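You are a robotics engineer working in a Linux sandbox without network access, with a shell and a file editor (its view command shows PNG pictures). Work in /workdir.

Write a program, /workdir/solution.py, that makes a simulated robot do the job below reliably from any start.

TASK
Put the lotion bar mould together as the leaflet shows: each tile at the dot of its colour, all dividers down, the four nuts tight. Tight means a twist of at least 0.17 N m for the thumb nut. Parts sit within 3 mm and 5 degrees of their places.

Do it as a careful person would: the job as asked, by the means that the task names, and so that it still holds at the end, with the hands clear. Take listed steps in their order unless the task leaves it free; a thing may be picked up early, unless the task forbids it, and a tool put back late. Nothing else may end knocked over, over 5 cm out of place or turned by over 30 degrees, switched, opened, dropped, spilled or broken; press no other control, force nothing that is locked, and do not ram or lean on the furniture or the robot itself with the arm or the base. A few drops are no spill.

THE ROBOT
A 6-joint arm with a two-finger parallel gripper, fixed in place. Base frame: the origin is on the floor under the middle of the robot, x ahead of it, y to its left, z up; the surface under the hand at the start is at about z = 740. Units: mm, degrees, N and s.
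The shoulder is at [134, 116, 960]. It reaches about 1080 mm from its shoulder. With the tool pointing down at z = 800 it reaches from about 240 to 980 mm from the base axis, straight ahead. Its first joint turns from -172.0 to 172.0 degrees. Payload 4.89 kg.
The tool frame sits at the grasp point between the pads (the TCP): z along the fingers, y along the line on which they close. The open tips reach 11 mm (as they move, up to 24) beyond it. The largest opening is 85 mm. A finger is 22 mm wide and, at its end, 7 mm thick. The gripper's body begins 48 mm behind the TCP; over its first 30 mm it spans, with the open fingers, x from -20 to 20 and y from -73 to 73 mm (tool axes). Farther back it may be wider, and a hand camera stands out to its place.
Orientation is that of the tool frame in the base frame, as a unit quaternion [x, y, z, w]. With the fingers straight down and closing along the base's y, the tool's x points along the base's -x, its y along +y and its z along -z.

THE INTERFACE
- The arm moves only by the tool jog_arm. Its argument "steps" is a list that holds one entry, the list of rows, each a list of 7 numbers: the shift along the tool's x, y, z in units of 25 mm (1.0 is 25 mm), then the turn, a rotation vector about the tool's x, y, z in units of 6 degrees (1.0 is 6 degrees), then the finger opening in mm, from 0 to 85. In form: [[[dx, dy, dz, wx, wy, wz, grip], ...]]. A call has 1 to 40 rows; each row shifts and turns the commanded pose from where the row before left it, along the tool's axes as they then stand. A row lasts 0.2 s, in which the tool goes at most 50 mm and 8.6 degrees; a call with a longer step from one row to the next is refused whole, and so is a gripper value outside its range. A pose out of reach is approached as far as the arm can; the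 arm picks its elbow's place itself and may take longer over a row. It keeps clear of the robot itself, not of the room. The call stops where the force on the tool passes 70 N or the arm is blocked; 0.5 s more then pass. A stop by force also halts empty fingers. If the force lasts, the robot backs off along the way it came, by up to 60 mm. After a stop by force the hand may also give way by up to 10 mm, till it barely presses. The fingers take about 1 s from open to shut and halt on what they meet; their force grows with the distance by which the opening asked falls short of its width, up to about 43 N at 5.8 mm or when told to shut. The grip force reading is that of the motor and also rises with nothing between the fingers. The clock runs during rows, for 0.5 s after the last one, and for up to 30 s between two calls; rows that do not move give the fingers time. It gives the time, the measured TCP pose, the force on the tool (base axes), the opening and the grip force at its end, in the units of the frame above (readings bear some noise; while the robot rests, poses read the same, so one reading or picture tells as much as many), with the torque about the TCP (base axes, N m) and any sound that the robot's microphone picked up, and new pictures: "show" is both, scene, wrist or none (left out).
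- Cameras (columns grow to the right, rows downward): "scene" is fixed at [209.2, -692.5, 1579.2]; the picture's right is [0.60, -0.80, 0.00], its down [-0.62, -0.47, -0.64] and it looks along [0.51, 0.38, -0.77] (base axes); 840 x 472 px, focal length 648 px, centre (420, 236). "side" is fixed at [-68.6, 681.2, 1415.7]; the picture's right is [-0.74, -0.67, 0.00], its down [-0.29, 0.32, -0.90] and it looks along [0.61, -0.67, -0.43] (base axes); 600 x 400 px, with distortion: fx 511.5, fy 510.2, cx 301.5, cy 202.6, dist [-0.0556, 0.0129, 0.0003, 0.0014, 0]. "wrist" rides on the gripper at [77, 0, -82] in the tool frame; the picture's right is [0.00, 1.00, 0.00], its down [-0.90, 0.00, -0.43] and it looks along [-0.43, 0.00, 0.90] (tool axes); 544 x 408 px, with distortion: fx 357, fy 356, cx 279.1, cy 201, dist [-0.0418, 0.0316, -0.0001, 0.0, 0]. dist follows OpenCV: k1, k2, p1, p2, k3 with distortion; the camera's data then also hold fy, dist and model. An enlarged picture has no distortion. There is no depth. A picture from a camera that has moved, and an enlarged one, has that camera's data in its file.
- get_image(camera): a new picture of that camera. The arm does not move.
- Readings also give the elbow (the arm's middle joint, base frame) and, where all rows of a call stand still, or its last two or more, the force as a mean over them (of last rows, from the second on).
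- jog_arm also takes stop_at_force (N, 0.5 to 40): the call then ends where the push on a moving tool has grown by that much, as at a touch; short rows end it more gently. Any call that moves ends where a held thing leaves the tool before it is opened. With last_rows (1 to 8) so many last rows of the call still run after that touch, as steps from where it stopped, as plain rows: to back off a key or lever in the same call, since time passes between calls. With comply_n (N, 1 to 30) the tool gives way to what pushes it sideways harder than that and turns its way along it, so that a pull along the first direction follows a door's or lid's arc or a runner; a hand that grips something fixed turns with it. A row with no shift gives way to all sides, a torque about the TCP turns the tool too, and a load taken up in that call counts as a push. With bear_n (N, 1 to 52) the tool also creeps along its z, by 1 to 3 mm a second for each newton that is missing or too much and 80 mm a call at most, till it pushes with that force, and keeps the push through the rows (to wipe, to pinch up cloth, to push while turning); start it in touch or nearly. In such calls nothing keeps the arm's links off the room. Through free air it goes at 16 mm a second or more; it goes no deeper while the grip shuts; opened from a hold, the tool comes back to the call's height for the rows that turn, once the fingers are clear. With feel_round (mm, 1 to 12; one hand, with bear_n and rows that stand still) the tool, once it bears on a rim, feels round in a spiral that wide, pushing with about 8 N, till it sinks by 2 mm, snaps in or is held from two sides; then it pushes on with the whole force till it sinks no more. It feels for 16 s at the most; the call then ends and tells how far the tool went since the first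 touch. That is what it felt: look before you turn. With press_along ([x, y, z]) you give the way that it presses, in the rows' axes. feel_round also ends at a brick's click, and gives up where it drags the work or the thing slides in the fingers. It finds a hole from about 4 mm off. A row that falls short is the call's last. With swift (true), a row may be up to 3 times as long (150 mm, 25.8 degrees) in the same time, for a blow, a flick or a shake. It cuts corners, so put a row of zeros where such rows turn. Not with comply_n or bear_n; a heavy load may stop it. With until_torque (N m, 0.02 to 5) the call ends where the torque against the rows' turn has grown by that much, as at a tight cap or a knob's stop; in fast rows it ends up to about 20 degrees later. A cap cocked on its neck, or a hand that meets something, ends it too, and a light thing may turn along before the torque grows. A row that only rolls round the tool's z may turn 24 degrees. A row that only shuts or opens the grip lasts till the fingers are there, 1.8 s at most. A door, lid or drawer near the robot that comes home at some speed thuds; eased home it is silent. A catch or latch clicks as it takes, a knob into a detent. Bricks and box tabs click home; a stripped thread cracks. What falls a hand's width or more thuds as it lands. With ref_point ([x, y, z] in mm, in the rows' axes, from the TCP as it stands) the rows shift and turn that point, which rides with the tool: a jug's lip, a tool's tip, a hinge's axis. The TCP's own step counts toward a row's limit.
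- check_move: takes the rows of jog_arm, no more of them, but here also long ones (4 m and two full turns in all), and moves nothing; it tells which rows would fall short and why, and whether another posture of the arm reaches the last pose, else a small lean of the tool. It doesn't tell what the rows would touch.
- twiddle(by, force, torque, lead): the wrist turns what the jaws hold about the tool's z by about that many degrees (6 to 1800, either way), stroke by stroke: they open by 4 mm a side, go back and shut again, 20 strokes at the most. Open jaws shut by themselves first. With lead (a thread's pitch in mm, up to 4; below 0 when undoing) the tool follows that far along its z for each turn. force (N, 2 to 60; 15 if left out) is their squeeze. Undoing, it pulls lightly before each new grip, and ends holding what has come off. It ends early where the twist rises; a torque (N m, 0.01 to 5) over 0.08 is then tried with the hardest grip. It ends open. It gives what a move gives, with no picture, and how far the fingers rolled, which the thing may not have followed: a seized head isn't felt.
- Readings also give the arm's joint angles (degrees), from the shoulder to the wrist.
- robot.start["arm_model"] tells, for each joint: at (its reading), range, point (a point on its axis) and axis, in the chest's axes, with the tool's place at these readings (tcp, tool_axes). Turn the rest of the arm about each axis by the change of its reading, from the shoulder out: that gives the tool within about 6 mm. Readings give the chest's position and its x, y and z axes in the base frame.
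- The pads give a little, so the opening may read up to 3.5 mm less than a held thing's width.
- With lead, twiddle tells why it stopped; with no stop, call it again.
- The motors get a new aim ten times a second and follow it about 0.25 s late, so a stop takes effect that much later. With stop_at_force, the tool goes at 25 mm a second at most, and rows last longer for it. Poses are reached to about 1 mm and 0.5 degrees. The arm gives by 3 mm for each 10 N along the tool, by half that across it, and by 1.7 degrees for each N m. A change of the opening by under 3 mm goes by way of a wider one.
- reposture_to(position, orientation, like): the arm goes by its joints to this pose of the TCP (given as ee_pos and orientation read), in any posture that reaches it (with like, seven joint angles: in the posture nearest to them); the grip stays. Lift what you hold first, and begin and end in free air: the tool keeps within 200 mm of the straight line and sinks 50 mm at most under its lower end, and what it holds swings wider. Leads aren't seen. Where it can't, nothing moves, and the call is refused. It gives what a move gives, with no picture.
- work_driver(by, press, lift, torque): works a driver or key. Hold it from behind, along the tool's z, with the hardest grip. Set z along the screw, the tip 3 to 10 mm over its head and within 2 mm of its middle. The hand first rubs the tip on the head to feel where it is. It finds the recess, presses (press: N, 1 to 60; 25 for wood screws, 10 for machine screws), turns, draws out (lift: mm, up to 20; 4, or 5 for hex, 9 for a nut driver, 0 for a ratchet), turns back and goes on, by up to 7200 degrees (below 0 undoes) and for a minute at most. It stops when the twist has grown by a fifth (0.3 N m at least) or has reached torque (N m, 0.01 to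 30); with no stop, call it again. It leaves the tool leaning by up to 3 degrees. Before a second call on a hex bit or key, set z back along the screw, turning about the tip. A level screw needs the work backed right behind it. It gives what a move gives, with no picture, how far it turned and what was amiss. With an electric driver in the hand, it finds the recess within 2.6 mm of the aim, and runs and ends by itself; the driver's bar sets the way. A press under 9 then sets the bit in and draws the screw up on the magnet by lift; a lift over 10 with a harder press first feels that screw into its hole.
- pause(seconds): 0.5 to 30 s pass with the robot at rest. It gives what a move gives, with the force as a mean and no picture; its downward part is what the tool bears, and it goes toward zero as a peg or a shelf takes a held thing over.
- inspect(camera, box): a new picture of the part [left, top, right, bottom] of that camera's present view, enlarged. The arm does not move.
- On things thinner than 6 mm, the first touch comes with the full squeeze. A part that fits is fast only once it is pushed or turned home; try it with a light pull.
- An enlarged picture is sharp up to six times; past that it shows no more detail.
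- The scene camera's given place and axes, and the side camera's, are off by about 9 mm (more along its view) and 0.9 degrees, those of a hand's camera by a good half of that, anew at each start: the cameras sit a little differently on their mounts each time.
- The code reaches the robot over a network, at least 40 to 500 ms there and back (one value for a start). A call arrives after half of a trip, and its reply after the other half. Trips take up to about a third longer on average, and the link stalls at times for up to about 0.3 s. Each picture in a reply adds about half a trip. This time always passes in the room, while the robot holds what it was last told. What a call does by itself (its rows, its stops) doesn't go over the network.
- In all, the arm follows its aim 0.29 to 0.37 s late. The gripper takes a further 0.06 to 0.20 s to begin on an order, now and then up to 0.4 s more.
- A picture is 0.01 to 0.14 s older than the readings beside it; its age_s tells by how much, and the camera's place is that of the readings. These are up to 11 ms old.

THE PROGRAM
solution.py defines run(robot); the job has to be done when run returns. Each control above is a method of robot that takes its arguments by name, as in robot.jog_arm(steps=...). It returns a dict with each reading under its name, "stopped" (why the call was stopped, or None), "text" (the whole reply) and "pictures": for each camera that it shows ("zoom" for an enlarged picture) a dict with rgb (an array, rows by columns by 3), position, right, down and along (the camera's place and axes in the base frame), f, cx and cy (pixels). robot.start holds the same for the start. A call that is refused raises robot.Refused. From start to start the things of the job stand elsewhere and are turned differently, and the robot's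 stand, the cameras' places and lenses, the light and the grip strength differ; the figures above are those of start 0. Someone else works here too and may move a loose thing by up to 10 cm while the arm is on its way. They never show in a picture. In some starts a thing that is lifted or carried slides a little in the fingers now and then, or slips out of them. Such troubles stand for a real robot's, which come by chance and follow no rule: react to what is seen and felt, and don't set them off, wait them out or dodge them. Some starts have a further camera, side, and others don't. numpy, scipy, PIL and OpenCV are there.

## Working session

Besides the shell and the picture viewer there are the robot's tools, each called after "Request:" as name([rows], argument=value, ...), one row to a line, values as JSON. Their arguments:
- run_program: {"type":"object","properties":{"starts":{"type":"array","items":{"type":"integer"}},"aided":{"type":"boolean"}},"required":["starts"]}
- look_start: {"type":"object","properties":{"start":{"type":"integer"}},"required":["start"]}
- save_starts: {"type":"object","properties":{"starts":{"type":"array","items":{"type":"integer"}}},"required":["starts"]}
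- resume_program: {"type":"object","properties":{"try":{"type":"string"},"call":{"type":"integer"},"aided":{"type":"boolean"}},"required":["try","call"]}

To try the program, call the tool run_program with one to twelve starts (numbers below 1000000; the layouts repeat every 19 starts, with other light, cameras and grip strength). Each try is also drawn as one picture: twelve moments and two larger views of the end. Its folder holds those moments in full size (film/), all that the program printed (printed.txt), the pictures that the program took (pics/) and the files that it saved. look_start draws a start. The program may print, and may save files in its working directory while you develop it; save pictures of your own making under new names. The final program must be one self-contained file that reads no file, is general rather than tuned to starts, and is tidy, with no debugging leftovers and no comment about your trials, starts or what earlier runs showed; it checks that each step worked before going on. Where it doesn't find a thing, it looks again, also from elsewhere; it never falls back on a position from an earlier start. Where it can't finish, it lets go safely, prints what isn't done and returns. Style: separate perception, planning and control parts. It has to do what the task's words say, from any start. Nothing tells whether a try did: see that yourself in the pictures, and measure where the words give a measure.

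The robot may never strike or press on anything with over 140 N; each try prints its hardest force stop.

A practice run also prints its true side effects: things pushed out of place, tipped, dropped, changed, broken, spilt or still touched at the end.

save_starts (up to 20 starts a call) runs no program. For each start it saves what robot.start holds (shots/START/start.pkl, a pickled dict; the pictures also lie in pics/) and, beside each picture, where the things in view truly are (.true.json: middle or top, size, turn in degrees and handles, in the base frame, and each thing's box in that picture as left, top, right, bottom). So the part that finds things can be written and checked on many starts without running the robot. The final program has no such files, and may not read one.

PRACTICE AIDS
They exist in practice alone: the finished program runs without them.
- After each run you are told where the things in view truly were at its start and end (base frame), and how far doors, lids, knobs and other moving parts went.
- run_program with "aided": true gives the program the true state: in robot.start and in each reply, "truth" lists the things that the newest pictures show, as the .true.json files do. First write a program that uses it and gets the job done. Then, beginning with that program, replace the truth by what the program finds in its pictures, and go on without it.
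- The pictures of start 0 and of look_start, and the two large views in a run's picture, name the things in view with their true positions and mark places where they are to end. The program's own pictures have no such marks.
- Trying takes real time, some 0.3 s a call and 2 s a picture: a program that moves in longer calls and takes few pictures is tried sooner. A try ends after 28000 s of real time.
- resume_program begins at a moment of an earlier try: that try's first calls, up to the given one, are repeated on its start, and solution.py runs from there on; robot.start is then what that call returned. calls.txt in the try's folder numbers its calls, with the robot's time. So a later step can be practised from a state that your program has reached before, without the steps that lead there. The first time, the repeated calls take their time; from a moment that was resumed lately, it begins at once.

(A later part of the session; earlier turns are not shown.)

View /tmp/m1.png

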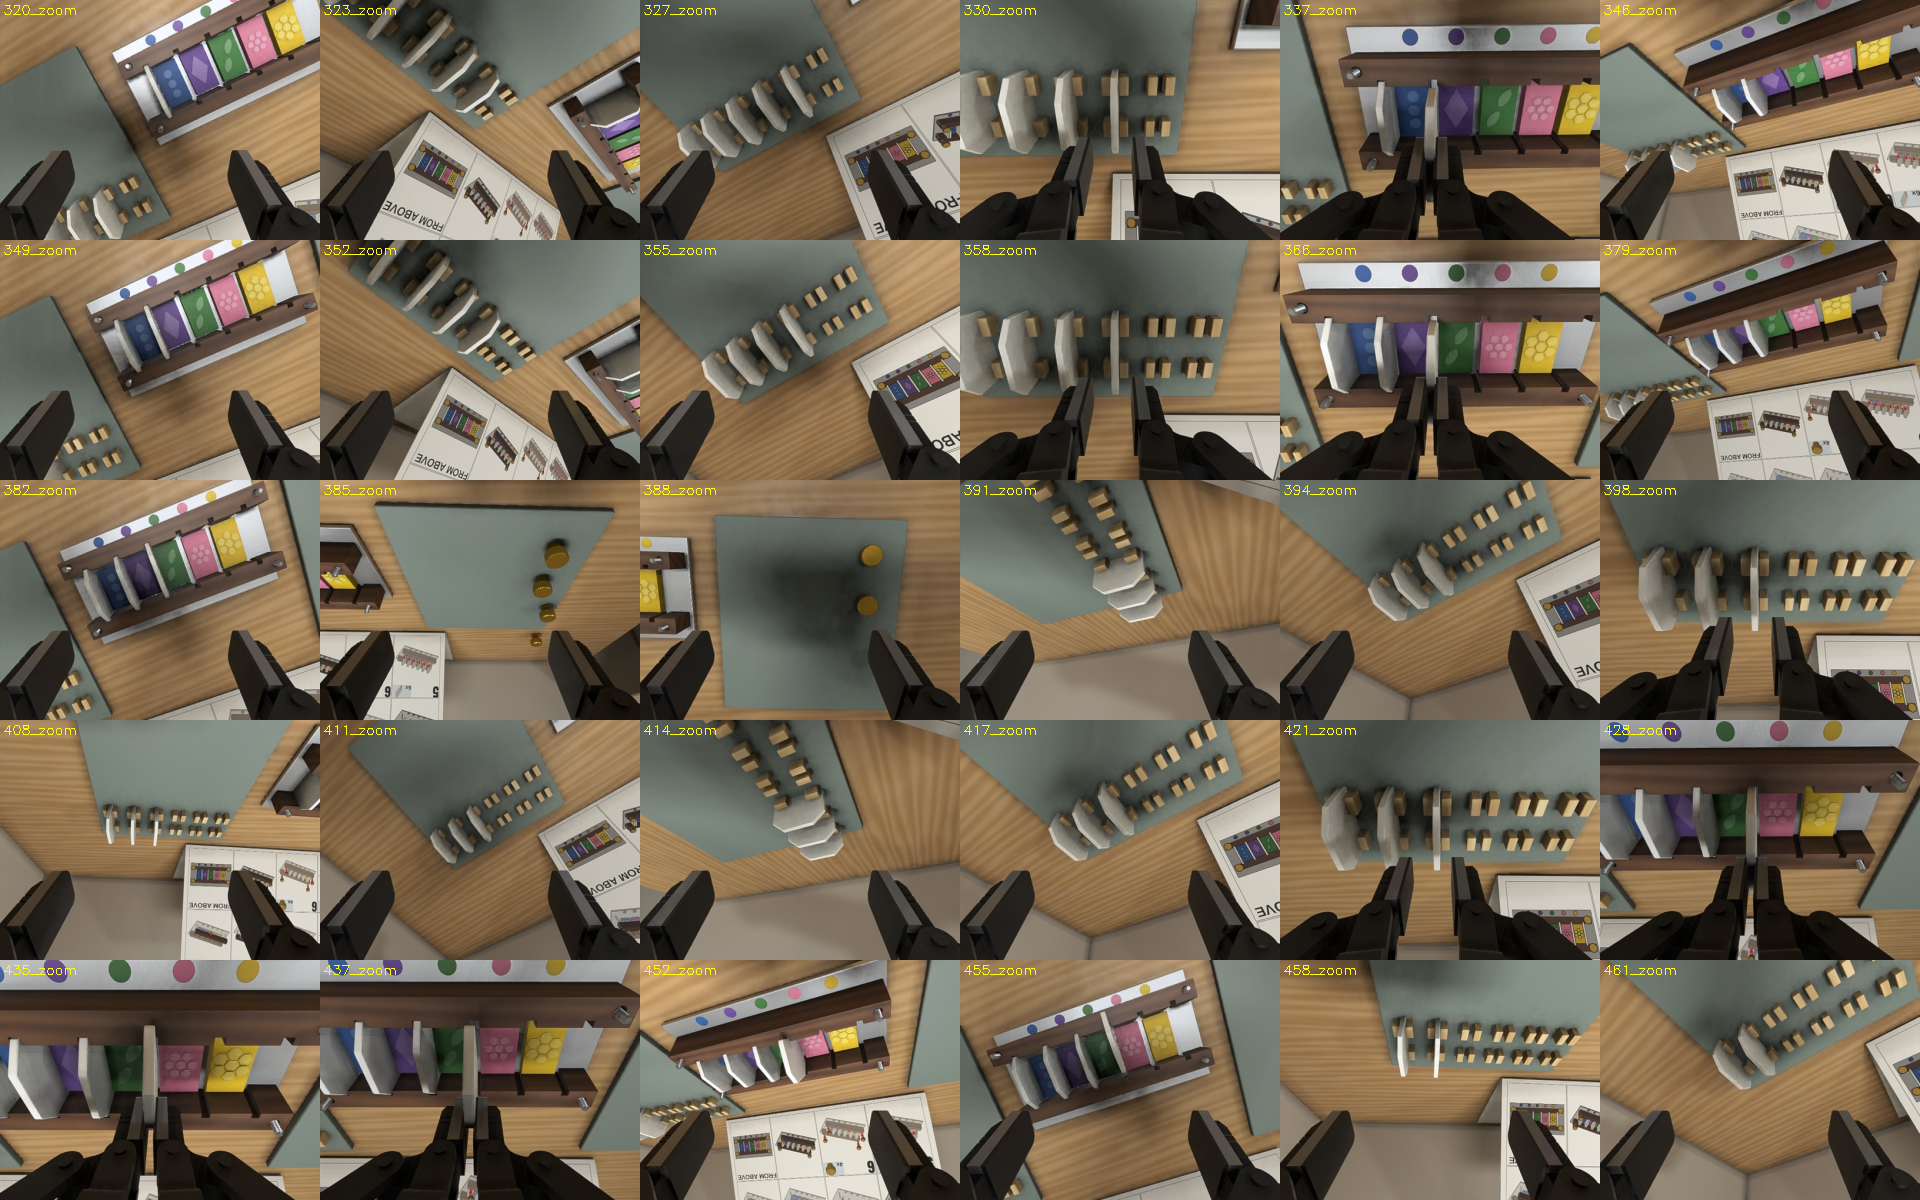

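```bash
cd /workdir/runs; python3 - <<'E'
import glob,re,collections,numpy as np
D=collections.defaultdict(list)
for f in sorted(glob.glob('01[4-7]_*/log.txt')):
    ctx=''
    for l in open(f):
        if l.startswith('=='): ctx='audit' if 'looking' in l else 'fit'
        m=re.match(r'\s+check (\w+) (\w+) \[(.*?)\] \[(.*?)\] (.*)',l)
        if m:
            d=np.array(m[3].split(),float); r=np.array(m[4].split(),float); c=max(map(float,m[5].split()))
            ok=np.linalg.norm(d)<2.7 and np.linalg.norm(r)<4 and d[2]<2
            if ok: D[m[2],ctx].append((c,f[:11],m[1]))
for k,v in sorted(D.items()):
    c=np.array([x[0] for x in v]); print(k,len(c),np.percentile(c,[0,1,5,25,50,100]).round(2),sorted(v)[:12])
T=[]
for f in sorted(glob.glob('01[5-7]_*/log.txt')):
    for l in open(f):
        m=re.match(r'\s+in hand thin \[(.*?)\] \[(.*?)\] (.*)',l)
        if m: T.append((float(m[3]),f[:11],m[1],m[2]))
print(len(T),np.percentile([t[0] for t in T],[0,1,5,25,50,100])); print(*sorted(T)[:12],sep='\n')
E
cd /workdir/runs/018_start76/pics; python3 - <<'E'
import cv2,numpy as np
ims=[cv2.resize(cv2.imread(f'{n}_zoom.png')[60:330,220:340],None,fx=3.2,fy=3.2,interpolation=cv2.INTER_CUBIC) for n in (366,428,435,437,472)]
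cv2.imwrite('/tmp/m1.png',np.hstack(ims))
E
```

```text
('1', 'fit') 20 [0.69 0.69 0.71 0.73 0.83 0.93] [(0.69, '015_start40', 'divider'), (0.71, '015_start50', 'nut'), (0.71, '015_start54', 'nut'), (0.71, '015_start56', 'nut'), (0.73, '015_start40', 'nut'), (0.73, '015_start41', 'nut'), (0.74, '014_start39', 'nut'), (0.74, '015_start41', 'divider'), (0.75, '015_start42', 'nut'), (0.83, '015_start50', 'divider'), (0.83, '015_start56', 'divider'), (0.85, '015_start44', 'divider')]
('2', 'fit') 21 [0.71 0.71 0.71 0.73 0.85 0.92] [(0.71, '015_start40', 'nut'), (0.71, '015_start56', 'nut'), (0.72, '015_start41', 'nut'), (0.73, '014_start39', 'nut'), (0.73, '015_start50', 'nut'), (0.73, '015_start54', 'nut'), (0.75, '015_start40', 'divider'), (0.76, '015_start42', 'nut'), (0.76, '015_start56', 'divider'), (0.82, '015_start44', 'divider'), (0.85, '015_start50', 'divider'), (0.85, '015_start55', 'divider')]
('3', 'fit') 20 [0.71 0.71 0.72 0.74 0.84 0.93] [(0.71, '015_start40', 'nut'), (0.72, '014_start39', 'nut'), (0.74, '015_start41', 'nut'), (0.74, '015_start50', 'nut'), (0.74, '015_start56', 'divider'), (0.74, '015_start56', 'nut'), (0.76, '015_start40', 'divider'), (0.76, '015_start54', 'nut'), (0.77, '015_start42', 'nut'), (0.83, '015_start55', 'divider'), (0.84, '015_start50', 'divider'), (0.87, '015_start42', 'divider')]
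('4', 'fit') 19 [0.66 0.66 0.66 0.71 0.83 0.92] [(0.66, '015_start40', 'nut'), (0.66, '015_start56', 'nut'), (0.67, '015_start41', 'nut'), (0.67, '015_start50', 'nut'), (0.71, '014_start39', 'nut'), (0.71, '015_start54', 'nut'), (0.77, '015_start40', 'divider'), (0.79, '015_start41', 'divider'), (0.83, '015_start42', 'divider'), (0.83, '015_start56', 'divider'), (0.84, '015_start44', 'divider'), (0.84, '015_start50', 'divider')]
('5', 'fit') 14 [0.74 0.75 0.78 0.83 0.86 0.92] [(0.74, '014_start39', 'divider'), (0.8, '015_start46', 'divider'), (0.8, '015_start50', 'divider'), (0.82, '015_start41', 'divider'), (0.85, '015_start44', 'divider'), (0.85, '015_start55', 'divider'), (0.85, '015_start56', 'divider'), (0.87, '015_start40', 'divider'), (0.87, '015_start42', 'divider'), (0.9, '014_start39', 'divider'), (0.9, '015_start54', 'divider'), (0.91, '015_start43', 'divider')]
('6', 'fit') 8 [0.73 0.73 0.74 0.78 0.81 0.85] [(0.73, '015_start44', 'divider'), (0.76, '015_start40', 'divider'), (0.79, '015_start41', 'divider'), (0.8, '015_start54', 'divider'), (0.82, '015_start50', 'divider'), (0.82, '015_start56', 'divider'), (0.85, '014_start39', 'divider'), (0.85, '015_start42', 'divider')]
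('divider', 'audit') 174 [0.73 0.74 0.77 0.85 0.9  0.95] [(0.73, '016_start9/', 'white'), (0.73, '017_start66', 'white'), (0.74, '017_start67', 'white'), (0.75, '017_start67', 'white'), (0.76, '017_start58', 'white'), (0.77, '017_start57', 'white'), (0.77, '017_start57', 'white'), (0.77, '017_start60', 'white'), (0.77, '017_start63', 'white'), (0.77, '017_start67', 'white'), (0.78, '017_start60', 'white'), (0.78, '017_start65', 'white')]
('divider', 'fit') 102 [0.71 0.75 0.78 0.83 0.87 0.94] [(0.71, '017_start67', 'white'), (0.75, '017_start67', 'white'), (0.77, '016_start9/', 'white'), (0.77, '017_start67', 'white'), (0.78, '017_start59', 'white'), (0.78, '017_start67', 'white'), (0.79, '017_start67', 'white'), (0.79, '017_start67', 'white'), (0.8, '016_start7/', 'white'), (0.81, '016_start2/', 'white'), (0.81, '016_start7/', 'white'), (0.81, '016_start9/', 'white')]
('nut', 'audit') 60 [0.61 0.63 0.65 0.7  0.73 0.76] [(0.61, '017_start67', 'yellow'), (0.64, '017_start63', 'yellow'), (0.64, '017_start67', 'yellow'), (0.65, '017_start67', 'yellow'), (0.66, '017_start67', 'yellow'), (0.67, '017_start58', 'yellow'), (0.67, '017_start63', 'yellow'), (0.68, '017_start58', 'yellow'), (0.68, '017_start58', 'yellow'), (0.68, '017_start62', 'yellow'), (0.68, '017_start63', 'yellow'), (0.69, '017_start63', 'yellow')]
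('nut', 'fit') 66 [0.62 0.65 0.68 0.71 0.72 0.76] [(0.62, '017_start67', 'yellow'), (0.66, '017_start58', 'yellow'), (0.66, '017_start63', 'yellow'), (0.68, '016_start14', 'yellow'), (0.68, '016_start16', 'yellow'), (0.68, '017_start64', 'yellow'), (0.68, '017_start65', 'yellow'), (0.69, '016_start16', 'yellow'), (0.69, '016_start16', 'yellow'), (0.69, '017_start60', 'yellow'), (0.69, '017_start62', 'yellow'), (0.69, '017_start68', 'yellow')]
('tile', 'audit') 90 [0.79 0.82 0.83 0.86 0.89 0.98] [(0.79, '016_start16', 'purple'), (0.82, '016_start9/', 'green'), (0.82, '017_start65', 'purple'), (0.82, '017_start67', 'pink'), (0.83, '016_start16', 'green'), (0.83, '017_start63', 'green'), (0.84, '016_start9/', 'blue'), (0.84, '016_start9/', 'pink'), (0.84, '017_start58', 'green'), (0.84, '017_start58', 'pink'), (0.84, '017_start67', 'green'), (0.85, '016_start16', 'blue')]
('tile', 'fit') 171 [0.81 0.82 0.84 0.89 0.93 0.97] [(0.81, '015_start55', 'green'), (0.81, '016_start9/', 'green'), (0.82, '015_start41', 'green'), (0.82, '017_start63', 'green'), (0.82, '017_start63', 'purple'), (0.82, '017_start67', 'green'), (0.82, '017_start67', 'pink'), (0.83, '015_start41', 'yellow'), (0.83, '016_start16', 'purple'), (0.84, '015_start40', 'green'), (0.84, '015_start52', 'green'), (0.84, '017_start60', 'green')]
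('wall', 'audit') 38 [0.21 0.22 0.28 0.84 0.86 0.92] [(0.21, '016_start3/', 'brown'), (0.25, '016_start3/', 'brown'), (0.28, '016_start3/', 'brown'), (0.43, '016_start3/', 'brown'), (0.77, '017_start67', 'brown'), (0.79, '016_start9/', 'brown'), (0.81, '017_start63', 'brown'), (0.81, '017_start67', 'brown'), (0.84, '016_start2/', 'brown'), (0.84, '017_start58', 'brown'), (0.85, '017_start58', 'brown'), (0.85, '017_start64', 'brown')]
('wall', 'fit') 65 [0.25 0.26 0.52 0.86 0.88 0.92] [(0.25, '016_start3/', 'brown'), (0.26, '016_start16', 'brown'), (0.28, '016_start3/', 'brown'), (0.45, '016_start3/', 'brown'), (0.79, '017_start67', 'brown'), (0.82, '015_start55', 'near'), (0.82, '016_start9/', 'brown'), (0.82, '017_start63', 'brown'), (0.83, '016_start9/', 'brown'), (0.83, '017_start67', 'brown'), (0.85, '015_start40', 'near'), (0.85, '017_start57', 'brown')]
103 [0.63   0.6804 0.71   0.77   0.81   0.89  ]
(0.63, '016_start16', ' 0.27 -0.22  0.01', '-0.03 -0.07 -0.03')
(0.68, '016_start7/', '-0.04  0.32 -0.  ', '0.04 0.02 0.05')
(0.7, '016_start16', '-0.14 -0.28 -0.05', '-0.03  0.01 -0.04')
(0.7, '017_start57', '-0.78  0.27 -0.1 ', '0.05 0.17 0.02')
(0.7, '017_start63', '-0.04 -0.1  -0.02', '-0.01  0.04 -0.02')
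(0.71, '017_start67', '-0.03 -0.24 -0.03', ' 0.01  0.02 -0.05')
(0.71, '017_start67', '-0.2  -0.08 -0.06', '-0.01 -0.01 -0.01')
(0.71, '017_start68', '-0.23 -0.45 -0.06', '-0.05 -0.02 -0.07')
(0.73, '016_start16', '-0.12 -0.28 -0.05', '-0.04  0.01 -0.04')
(0.73, '017_start58', '0.33 0.27 0.03', '0.04 0.01 0.06')
(0.73, '017_start61', '-0.01 -0.25 -0.03', '-0.01 -0.03 -0.04')
(0.73, '017_start67', ' 0.02 -0.07 -0.04', '-0.03 -0.05 -0.  ')
```

View /tmp/m1.png

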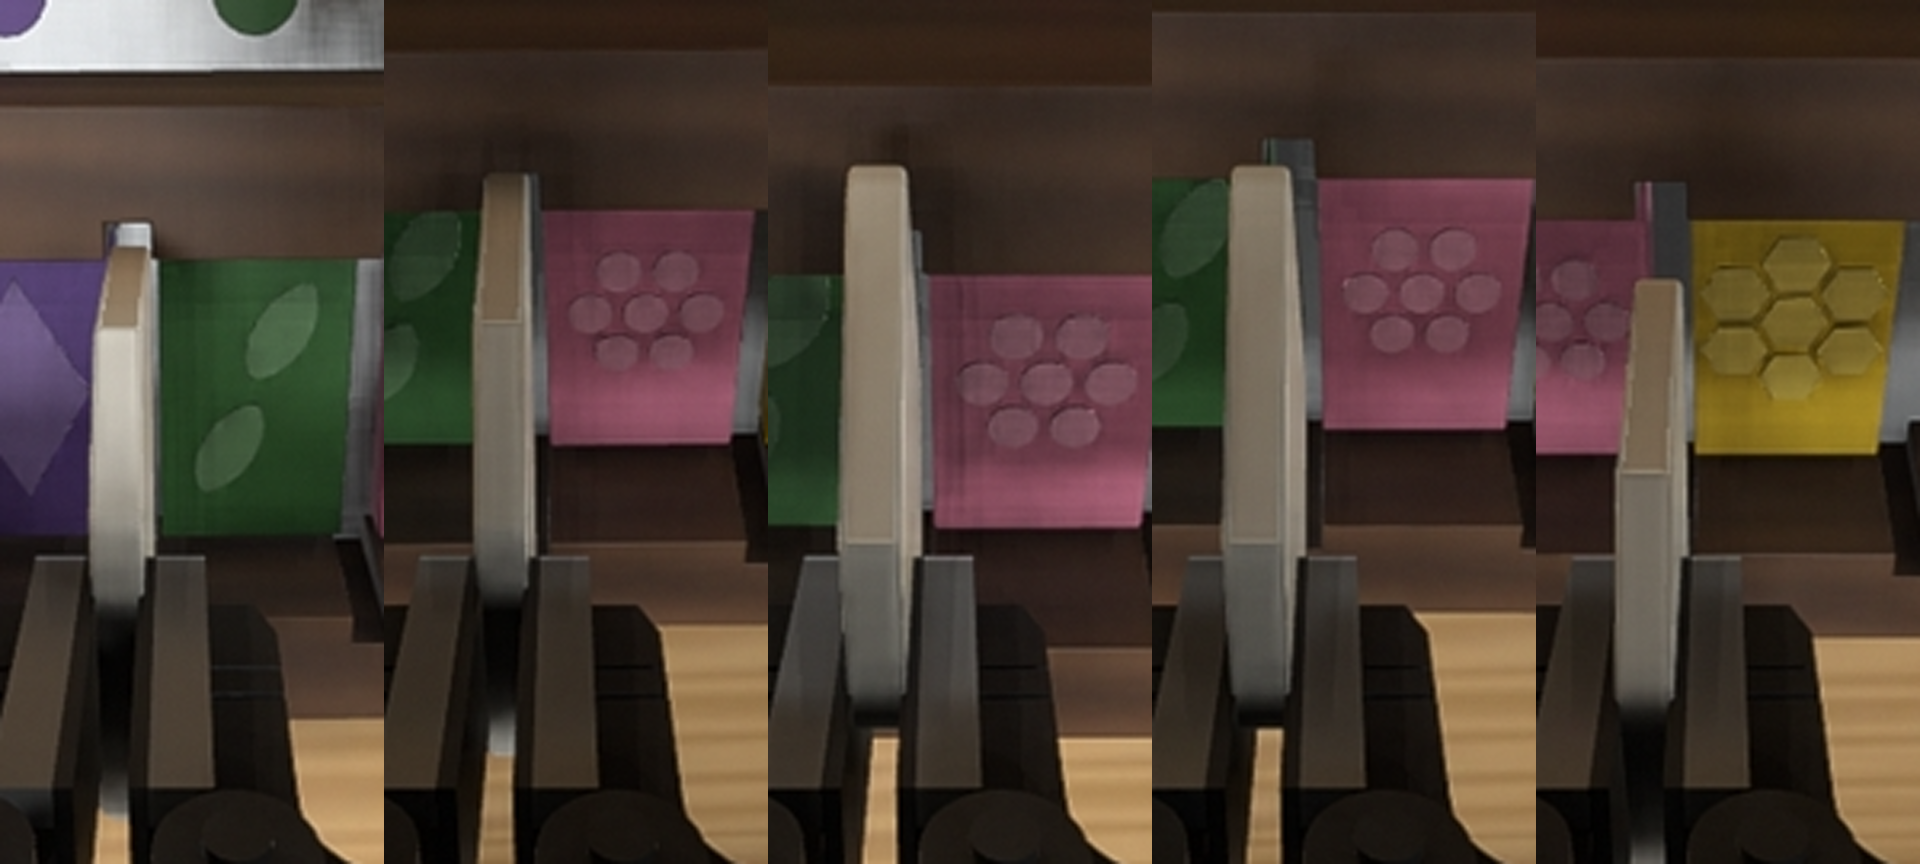

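```bash
cd /workdir/dev; wc -l src/*; cat build.sh; cat src/c4_scene.py
```

```text
   113 src/a_geometry.py
   241 src/b_models.py
   237 src/c1_view.py
   106 src/c2_fit.py
    86 src/c3_table.py
   326 src/c4_scene.py
   420 src/d_planning.py
   119 src/e_control.py
   517 src/f_task.py
  2165 total
#!/bin/sh
cd /workdir/dev
if [ "$1" = final ]; then cat src/*.py | grep -v '#dbg$' > ../solution.py; elif [ "$1" = chaos ]; then cat src/*.py dbg.py chaos.py > ../solution.py; else cat src/*.py dbg.py > ../solution.py; fi
python3 -m py_compile ../solution.py && rm -rf ../__pycache__ && wc -l ../solution.py


class Matcher:
    """Slides a shape's silhouettes over maps of colour evidence, for all places near a given one at once."""
    SIZE = 96

    def __init__(self, views, evidence, shape, near):
        self.shape, self.near, self.step = shape, near, shape.radius / 16
        across = np.linspace(-1, 1, 27) * (0.7 * shape.radius + 12)
        self.heights = np.arange(TABLE_HEIGHT + 2, TABLE_HEIGHT + shape.radius + 66, 3.0)
        self.places = np.stack(np.meshgrid(near[0] + across, near[1] + across, self.heights, indexing='ij'), -1)
        self.windows = []
        for view, image in zip(views, evidence):
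            zoom = 1 / (self.step * view.scale(near))
            origin = view.project(near) * zoom - self.SIZE // 2
            warp = np.float32([[zoom, 0, -origin[0]], [0, zoom, -origin[1]]])
            window = cv2.warpAffine(cv2.GaussianBlur(image, (0, 0), 0.4 / zoom), warp, (self.SIZE,) * 2)
            pixels = np.float32(view.project(self.places) * zoom - origin - 21).reshape(len(across), -1, 2)
            self.windows.append((view, zoom, cv2.dft(window), pixels))

    def scores(self, rotation):
        """The area of evidence under the silhouette, summed over the views, at each place."""
        total = 0
        for view, zoom, spectrum, pixels in self.windows:
            stamp, middle = np.zeros((129, 129), np.float32), view.project(self.near)
            for solid in self.shape.solids if len(self.shape.solids) < 3 else [self.shape.hull]:
                fill(stamp, 3 * zoom * (view.project(apply(rotation, solid.corners) + self.near) - middle) + 64)
            stamp = np.pad(cv2.resize(stamp, (43, 43), interpolation=cv2.INTER_AREA), (0, self.SIZE - 43))
            product = cv2.mulSpectrums(spectrum, cv2.dft(stamp), 0, conjB=True)
            sums = cv2.idft(product, flags=cv2.DFT_SCALE | cv2.DFT_REAL_OUTPUT)[:self.SIZE - 42, :self.SIZE - 42]
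            total = total + cv2.remap(sums, pixels, None, cv2.INTER_LINEAR)
        return total.reshape(self.places.shape[:3]) * self.step ** 2

    def best(self, rotations, levels, count):
        """The best few poses, with some liking for those that stand on the given levels."""
        found = []
        for rotation in rotations:
            bottoms = np.float32(self.heights + self.shape.bottom(rotation))
            liking = (1 - 0.012 * np.abs(bottoms - levels).clip(0, 15)) * (bottoms > TABLE_HEIGHT - 2)
            scores = self.scores(rotation) * liking
            index = np.unravel_index(scores.argmax(), scores.shape)
            found.append((scores[index], shift(*self.places[index]) @ rotation))
        return sorted(found, key=lambda entry: -entry[0])[:count]


def surest(parts):
    return max(parts, key=lambda part: part.sureness)


def right_way_round(views, kind, frame):
    """Of the two poses that a tile's or a wall's outline allows, the one with its hollows where they show dark."""
    hollows = HOLLOWS[kind]

    def vote(view, side):
        inside, beside = (view.sample(view.rgb, view.project(apply(side, rows))).mean((1, 2)) + 0.01
                          for rows in (hollows.inside, hollows.beside))
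        facing = max(unit(view.eye - side[:3, 3]) @ side[:3, :3] @ hollows.normal, 0)
        return (np.median(np.log(beside / inside)).clip(-0.05, 0.3) - 0.12) * facing ** 2

    kept, flipped = (sum(vote(view, side) for view in views) for side in (frame, frame @ hollows.flip))
    log('  stamp', round(kept, 2), round(flipped, 2)) #dbg
    return frame @ hollows.flip if flipped > kept + 0.01 else frame


class Scene:
    """What is known of the things on the table."""

    def __init__(self, table, mould, colours):
        self.table, self.mould, self.colours = table, mould, colours
        self.parts, self.racks = [], []
        self.puzzles = []       # sureness, colour and place of patches in which no part was made out

    def screens(self, part=None):
        """Whatever may hide a part."""
        others = [([other.kind.shape.hull], other.frame, 0.3) for other in self.parts if other is not part]
        return others + [(RACK, rack, 0.5) for rack in self.racks]

    def screens_near(self, frame, part=None, radius=130):
        return [screen for screen in self.screens(part)
                if screen[0][0].distance(apply(inverse(screen[1]), frame[:3, 3])) < radius]

    def on_plate(self, points):
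        """Whether each point lies over the mould's plate."""
        return PLATE.distance(apply(inverse(self.mould), points) * [1, 1, 0] - Z) < 0

    def level(self, points):
        """The height of the plate, mat or table under each point."""
        return np.where(self.on_plate(points), self.mould[2, 3], self.table.level(points))

    def evidence(self, view, colour, part=None):
        """From -1 to 1, whether each pixel belongs to a part of this colour other than those known already."""
        image = 2 * view.likeness(colour) - 1
        same, others = np.zeros((2, *image.shape), bool)
        for other in self.parts:
            if other is not part and other.colour == colour:
                same |= view.cover(other.kind.shape.solids, other.frame, 2)
            elif other is not part:
                others |= view.cover(other.kind.shape.solids, other.frame)
        metal = view.cover([PLATE], self.mould, 3) & ~others | view.cover(FITTINGS, self.mould, 3)
        if colour == 'yellow':
            glare = view.value > 0.8
            ringed = view.closing(np.uint8(image > 0), 24) > 0
            image[glare & (view.saturation < 0.3) & (image < 0.2) & ~metal] = 0.2
            image[glare & ringed & (np.abs(view.hue - 60) < 20)] = 1
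        if colour == 'white':
            shaded = (view.likeness('shaded') + view.likeness('wood') * view.dim).clip(0, 1) * ~others
            image = np.maximum(image, 1.25 * shaded - 1)
            same |= metal & (image > 0)
        elif colour in self.colours:
            same |= view.cover([DOT], self.mould @ shift(*DOTS[self.colours.index(colour)]), 2)
        for rack in self.racks:
            others |= view.cover(RACK, rack)
        unknown = same | others & (image < 0) | ~view.clear | self.table.barred(view)
        return np.where(unknown, 0, image).astype(np.float32)

    @staticmethod
    def support(views, evidence, shape, frame):
        """Areas under a shape's silhouettes: the evidence, its sign's balance, what could be judged, and the whole."""
        total = np.zeros(4)
        for view, image in zip(views, evidence):
            values = image[view.cover(shape.solids, frame)]
            whole = cv2.contourArea(cv2.convexHull(np.float32(view.project(apply(frame, shape.corners)))))
            areas = values.sum(), (2 * values).clip(-1, 1).sum(), np.count_nonzero(values), whole
            total += np.array(areas) / view.scale(frame[:3, 3]) ** 2
        return total

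    def recognise(self, views, colour, near, known=None, tumbled=False):
        """The part of this colour that best explains the pictures near a place, or None.

        `known` is what was thought to be there. Unless `tumbled`, the part is taken to lie on one of its faces.
        """
        views = [view for view in views if view.contains(view.project(near), -20)]
        evidence = [self.evidence(view, colour, known) for view in views]
        guesses = []
        for kind in self.wanted(colour) if views else []:
            matcher = Matcher(views, evidence, kind.shape, near)
            levels = np.float32(self.level(matcher.places[:, :, :1]))
            groups = [(rotations, 2) for rotations in kind.orientations] + [(ANY_ROTATION, 8)] * tumbled
            guesses += [(score, kind, frame) for rotations, count in groups
                        for score, frame in matcher.best(rotations, levels, count)]
        most = max([score for score, _, _ in guesses], default=0)
        if most <= 0:
            return None
        screens, tilt = self.screens_near(shift(*near), known), 8 if tumbled else 2.5

        def fitted(kind, frame, slack, reaches=(2.5, 1.5, 1.0, 0.6, 0.4)):
            racked = [(RACK, frame, 0.5)] if kind is DIVIDER and self.in_rack(frame) else []
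            frame, confirmed = fit_edges(views, kind.shape, colour, frame, slack, screens + racked, reaches)
            area, agreeing, judged, _ = self.support(views, evidence, kind.shape, frame)
            sureness = confirmed * np.clip(area / most, 0, 1) * np.clip(0.3 + agreeing / max(judged, 1), 0, 1)
            log('     ', kind.name, frame[:3, 3].round(1), np.round([*kind.rest_of(frame)[:2], confirmed, area / most, agreeing / max(judged, 1)], 2)) if VERBOSE else 0 #dbg
            toppled = kind.rest_of(frame)[1] and kind is not TILE
            return Part(kind, colour, frame, sureness=0.9 * sureness if toppled else sureness)

        def refine(kind, frame):
            reaches = (max(2.5, kind.shape.radius / 20), 2.5, 1.5, 1.0, 0.6, 0.4)
            fit = fitted(kind, frame, [8, 8, 4, tilt, tilt, 8], reaches)
            return fitted(kind, fit.frame, [4, 4, 5, 10, 10, 3]) if kind is TILE and not tumbled else fit

        found = [refine(kind, frame) for score, kind, frame in guesses if score > 0.6 * most]
        best = surest(found + ([refine(known.kind, known.frame)] if known else []))
        if tumbled:
            best = surest([refine(best.kind, best.frame @ turn(Z, flip) @ shift(slide, 0, 0))
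                           for flip in (0, 180) for slide in (0, -7, 7, -14, 14)] + [best])
        level = self.settled(best.kind, best.frame)
        if level is not best.frame:
            best = surest([best, fitted(best.kind, level, [2, 2, 0.5, 0.1, 0.1, 2], (1.5, 1.0, 0.6, 0.4))])
            best.frame = self.settled(best.kind, best.frame)
        if best.kind in HOLLOWS:
            best.frame = right_way_round(views, best.kind, best.frame)
        return best

    def identify(self, views, colour, near, known=None):
        """Like `recognise`, but it tries all poses where none of rest fits well."""
        found = self.recognise(views, colour, near, known)
        if found and found.sureness < 0.7:
            tumbled = self.recognise(views, colour, near, known, True)
            log('  tumbled', round(found.sureness, 2), round(tumbled.sureness, 2)) #dbg
            return tumbled if tumbled.sureness > found.sureness + 0.04 else found
        return found

    def settled(self, kind, frame):
        """A pose laid exactly on the table or mat, if it is nearly so; else the pose itself."""
        tilt, _, up = kind.rest_of(frame)
        level = self.level(apply(frame, 0.7 * kind.shape.corners)).max()
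        depths = kind.shape.corners @ up
        heights = apply(frame, kind.shape.corners[depths < depths.min() + 0.3])[:, 2] - level
        if tilt > 6 or tilt > 0.8 and np.ptp(heights) > 2.5 or abs(heights.min()) > 2.5:
            return frame
        return rest_on(kind.shape, swing(frame[:3, :3] @ up, Z) @ pose(frame[:3, :3]), *frame[:2, 3], level)

    def wanted(self, colour):
        """The kinds of part of a colour that are not all in the mould yet."""
        seated = [part.kind for part in self.parts if part.seated and part.colour == colour]
        return [kind for kind in COLOURS[colour] if seated.count(kind) < kind.count]

    def loose(self, kind=None, colour=None):
        """The parts that are not in their seats; only those of one kind or colour if that is given."""
        return [part for part in self.parts
                if not part.seated and kind in (None, part.kind) and colour in (None, part.colour)]

    def in_rack(self, frame):
        """A divider that stands upright on a mat stands in a rack."""
        return frame[2, 2] > 0.95 and self.table.level(frame[:3, 3]) > TABLE_HEIGHT

    def note_rack(self, part):
        """Remember a divider's rack, which stays in the way when the divider has gone."""
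        if part.kind is DIVIDER and self.in_rack(part.frame) and part.frame[2, 2] > 0.98:
            self.racks = [rack for rack in self.racks if np.linalg.norm(rack[:3, 3] - part.place) > 25] + [part.frame]

    def still_there(self, views, part):
        """Whether the pictures show a part where it is thought to be; None if they cannot tell."""
        evidence = [self.evidence(view, part.colour, part) for view in views]
        area, _, judged, whole = self.support(views, evidence, part.kind.shape, part.frame)
        return None if judged < 0.4 * whole / len(views) else area > 0.15 * judged

    def strays(self, views, colour):
        """The place of every patch of a colour that no known part explains, the best seen first."""
        patches = []
        for view in views:
            width = np.clip(view.pixels_for(8 if colour == 'brown' else 2.5), 2, 12)
            mask = cv2.morphologyEx(np.uint8(self.evidence(view, colour) > 0.3), cv2.MORPH_OPEN, np.ones((width,) * 2))
            for pixels in blobs(mask, 40):
                place = view.on_level(pixels.mean(0), TABLE_HEIGHT + 25)
                area = len(pixels) / view.scale(place) ** 2
                if (500 if colour == 'brown' else 130) < area < 16000 and self.table.open_at(place):
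                    cut = not view.contains(pixels, 4).all()
                    patches.append((angle(view.eye - place, Z) + 40 * cut, place))
        return [place for _, place in sorted(patches, key=lambda patch: patch[0])]

    def update(self, views, sought=None):
        """Forget the loose parts that have gone from their places, and take up those that show anew.

        Parts of the `sought` colour are looked for in all poses.
        """
        self.parts = [part for part in self.parts if part.seated or self.still_there(views, part) is not False]
        for colour in filter(self.wanted, COLOURS):
            barren = []
            for _ in range(12):
                places = [place for place in self.strays(views, colour)
                          if all(np.linalg.norm(place - other) > 20 for other in barren)]
                if not places:
                    break
                part = (self.identify if colour == sought else self.recognise)(views, colour, places[0])
                log('found', colour, places[0].round(), part and (part.kind.name, part.place.round(), round(part.sureness, 2))) #dbg
                if part and part.sureness > 0.25 and self.table.open_at(part.place):
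                    self.parts.append(part)
                    self.note_rack(part)
                else:
                    barren.append(places[0])
                    self.puzzles.append((part.sureness if part else 0, colour, places[0]))
        self.cull()

    def cull(self):
        """Where more parts of a sort are known than the mould takes, forget the doubtful ones."""
        for part in sorted(self.loose(), key=lambda part: part.sureness):
            sort = [other for other in self.parts if (other.kind, other.colour) == (part.kind, part.colour)]
            twice = sum(np.linalg.norm(other.place - part.place) < 5 for other in self.parts) > 1
            if len(sort) > part.kind.count and (part.sureness < 0.55 or twice):
                self.parts.remove(part)
                self.puzzles.append((part.sureness, part.colour, part.place))

    def review(self, views, target):
        """Measure a part and its neighbours anew in close views. Returns whether the part was found again."""
        near = target.place
        for part in sorted(self.loose(), key=lambda part: part is target):
            corners = apply(part.frame, part.kind.shape.corners)
            whole = all(view.contains(view.project(corners)).all() for view in views)
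            if part is not target and not (whole and np.linalg.norm(part.place - near) < 70 + part.kind.shape.radius):
                continue
            found = (self.identify if part is target else self.recognise)(views, part.colour, part.place, part)
            log('  review', part is target, part.colour, part.place.round(1), found and (found.kind.name, found.place.round(1), np.round(found.kind.rest_of(found.frame)[:2], 1)), found and round(found.sureness, 2)) #dbg
            if found and found.sureness > 0.3 and found.kind is part.kind:
                part.frame, part.sureness = found.frame, found.sureness
                self.note_rack(part)
            elif part is target:
                self.parts.remove(part)
        self.update(views)
        return target in self.parts and np.linalg.norm(target.place - near) < 25

    def seating(self, views, part, seat):
        """A part's pose near a seat, which is given in the mould's frame, and whether it sits in that seat."""
        due = self.mould @ seat
        starts = [due, due @ turn(Z, 180)] if part.kind is WALL else [due]
        fits = [fit_edges(views, part.kind.shape, part.colour, start, [2, 2, 3, 2, 2, 2], self.screens_near(due, part))
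                for start in starts]
        frame, confirmed = max(fits, key=lambda fit: fit[1])
        length, degrees = difference(due, frame)
        log('  check', part.colour, part.kind.name, (inverse(self.mould) @ frame - seat)[:3, 3].round(2), rotation_vector(frame @ inverse(due)).round(2), *[round(fit[1], 2) for fit in fits]) #dbg
        return frame, confirmed > 0.4 and length < 2.7 and degrees < 4 and frame[2, 3] - due[2, 3] < 2

    def track(self, views):
        """Correct the mould's pose by its dots. Returns False if they are not where they ought to show."""
        pairs, missed = [], 0
        for view in views:
            found, screens = dot_pixels(view, self.mould, self.colours), [view.fingers(), *self.screens()]
            for index, dot in enumerate(DOTS):
                rim = apply(self.mould, DOT.corners + dot + 0.3 * Z)
                if not view.contains(view.project(rim)).all() or any(
                        solid.hides(apply(inverse(frame), rim), apply(inverse(frame), view.eye), margin).any()
                        for solids, frame, margin in screens for solid in solids):
                    continue
                missed += index not in found
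                if index in found:
                    pairs.append((dot, apply(inverse(self.mould), view.on_level(found[index], self.mould[2, 3]))))
        if not pairs:
            log('  track none', missed) #dbg
            return missed < 3
        model, seen = np.moveaxis(pairs, 1, 0)
        yaw = -np.degrees(np.polyfit(model[:, 1], seen[:, 0], 1)[0]) if np.ptp(model[:, 1]) > 2.5 * PITCH else 0
        rotation = turn(Z, yaw * (abs(yaw) > 0.5 or len(pairs) > 7))
        offset = np.median(seen - apply(rotation, model), 0)
        log('  track', len(pairs), missed, offset[:2].round(2), round(yaw, 2), np.ptp(seen - model, axis=0)[:2].round(2)) #dbg
        if missed > max(len(pairs), 2) or np.ptp(seen - apply(rotation, model), axis=0).max() > 2.5:
            return False
        if len(pairs) > 1 or np.linalg.norm(offset) < 1:
            self.move_mould(self.mould @ shift(*offset) @ rotation)
        return True

    def move_mould(self, frame):
        """Move the mould with the parts in it. If it was far off, what was seen on it meanwhile is forgotten."""
        far = np.abs(apply(frame, PLATE.corners) - apply(self.mould, PLATE.corners)).max() > 5
        for part in self.parts:
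            part.frame = frame @ inverse(self.mould) @ part.frame if part.seated else part.frame
        self.mould = frame
        self.parts = [part for part in self.parts if part.seated or not (far and self.on_plate(part.place))]
```

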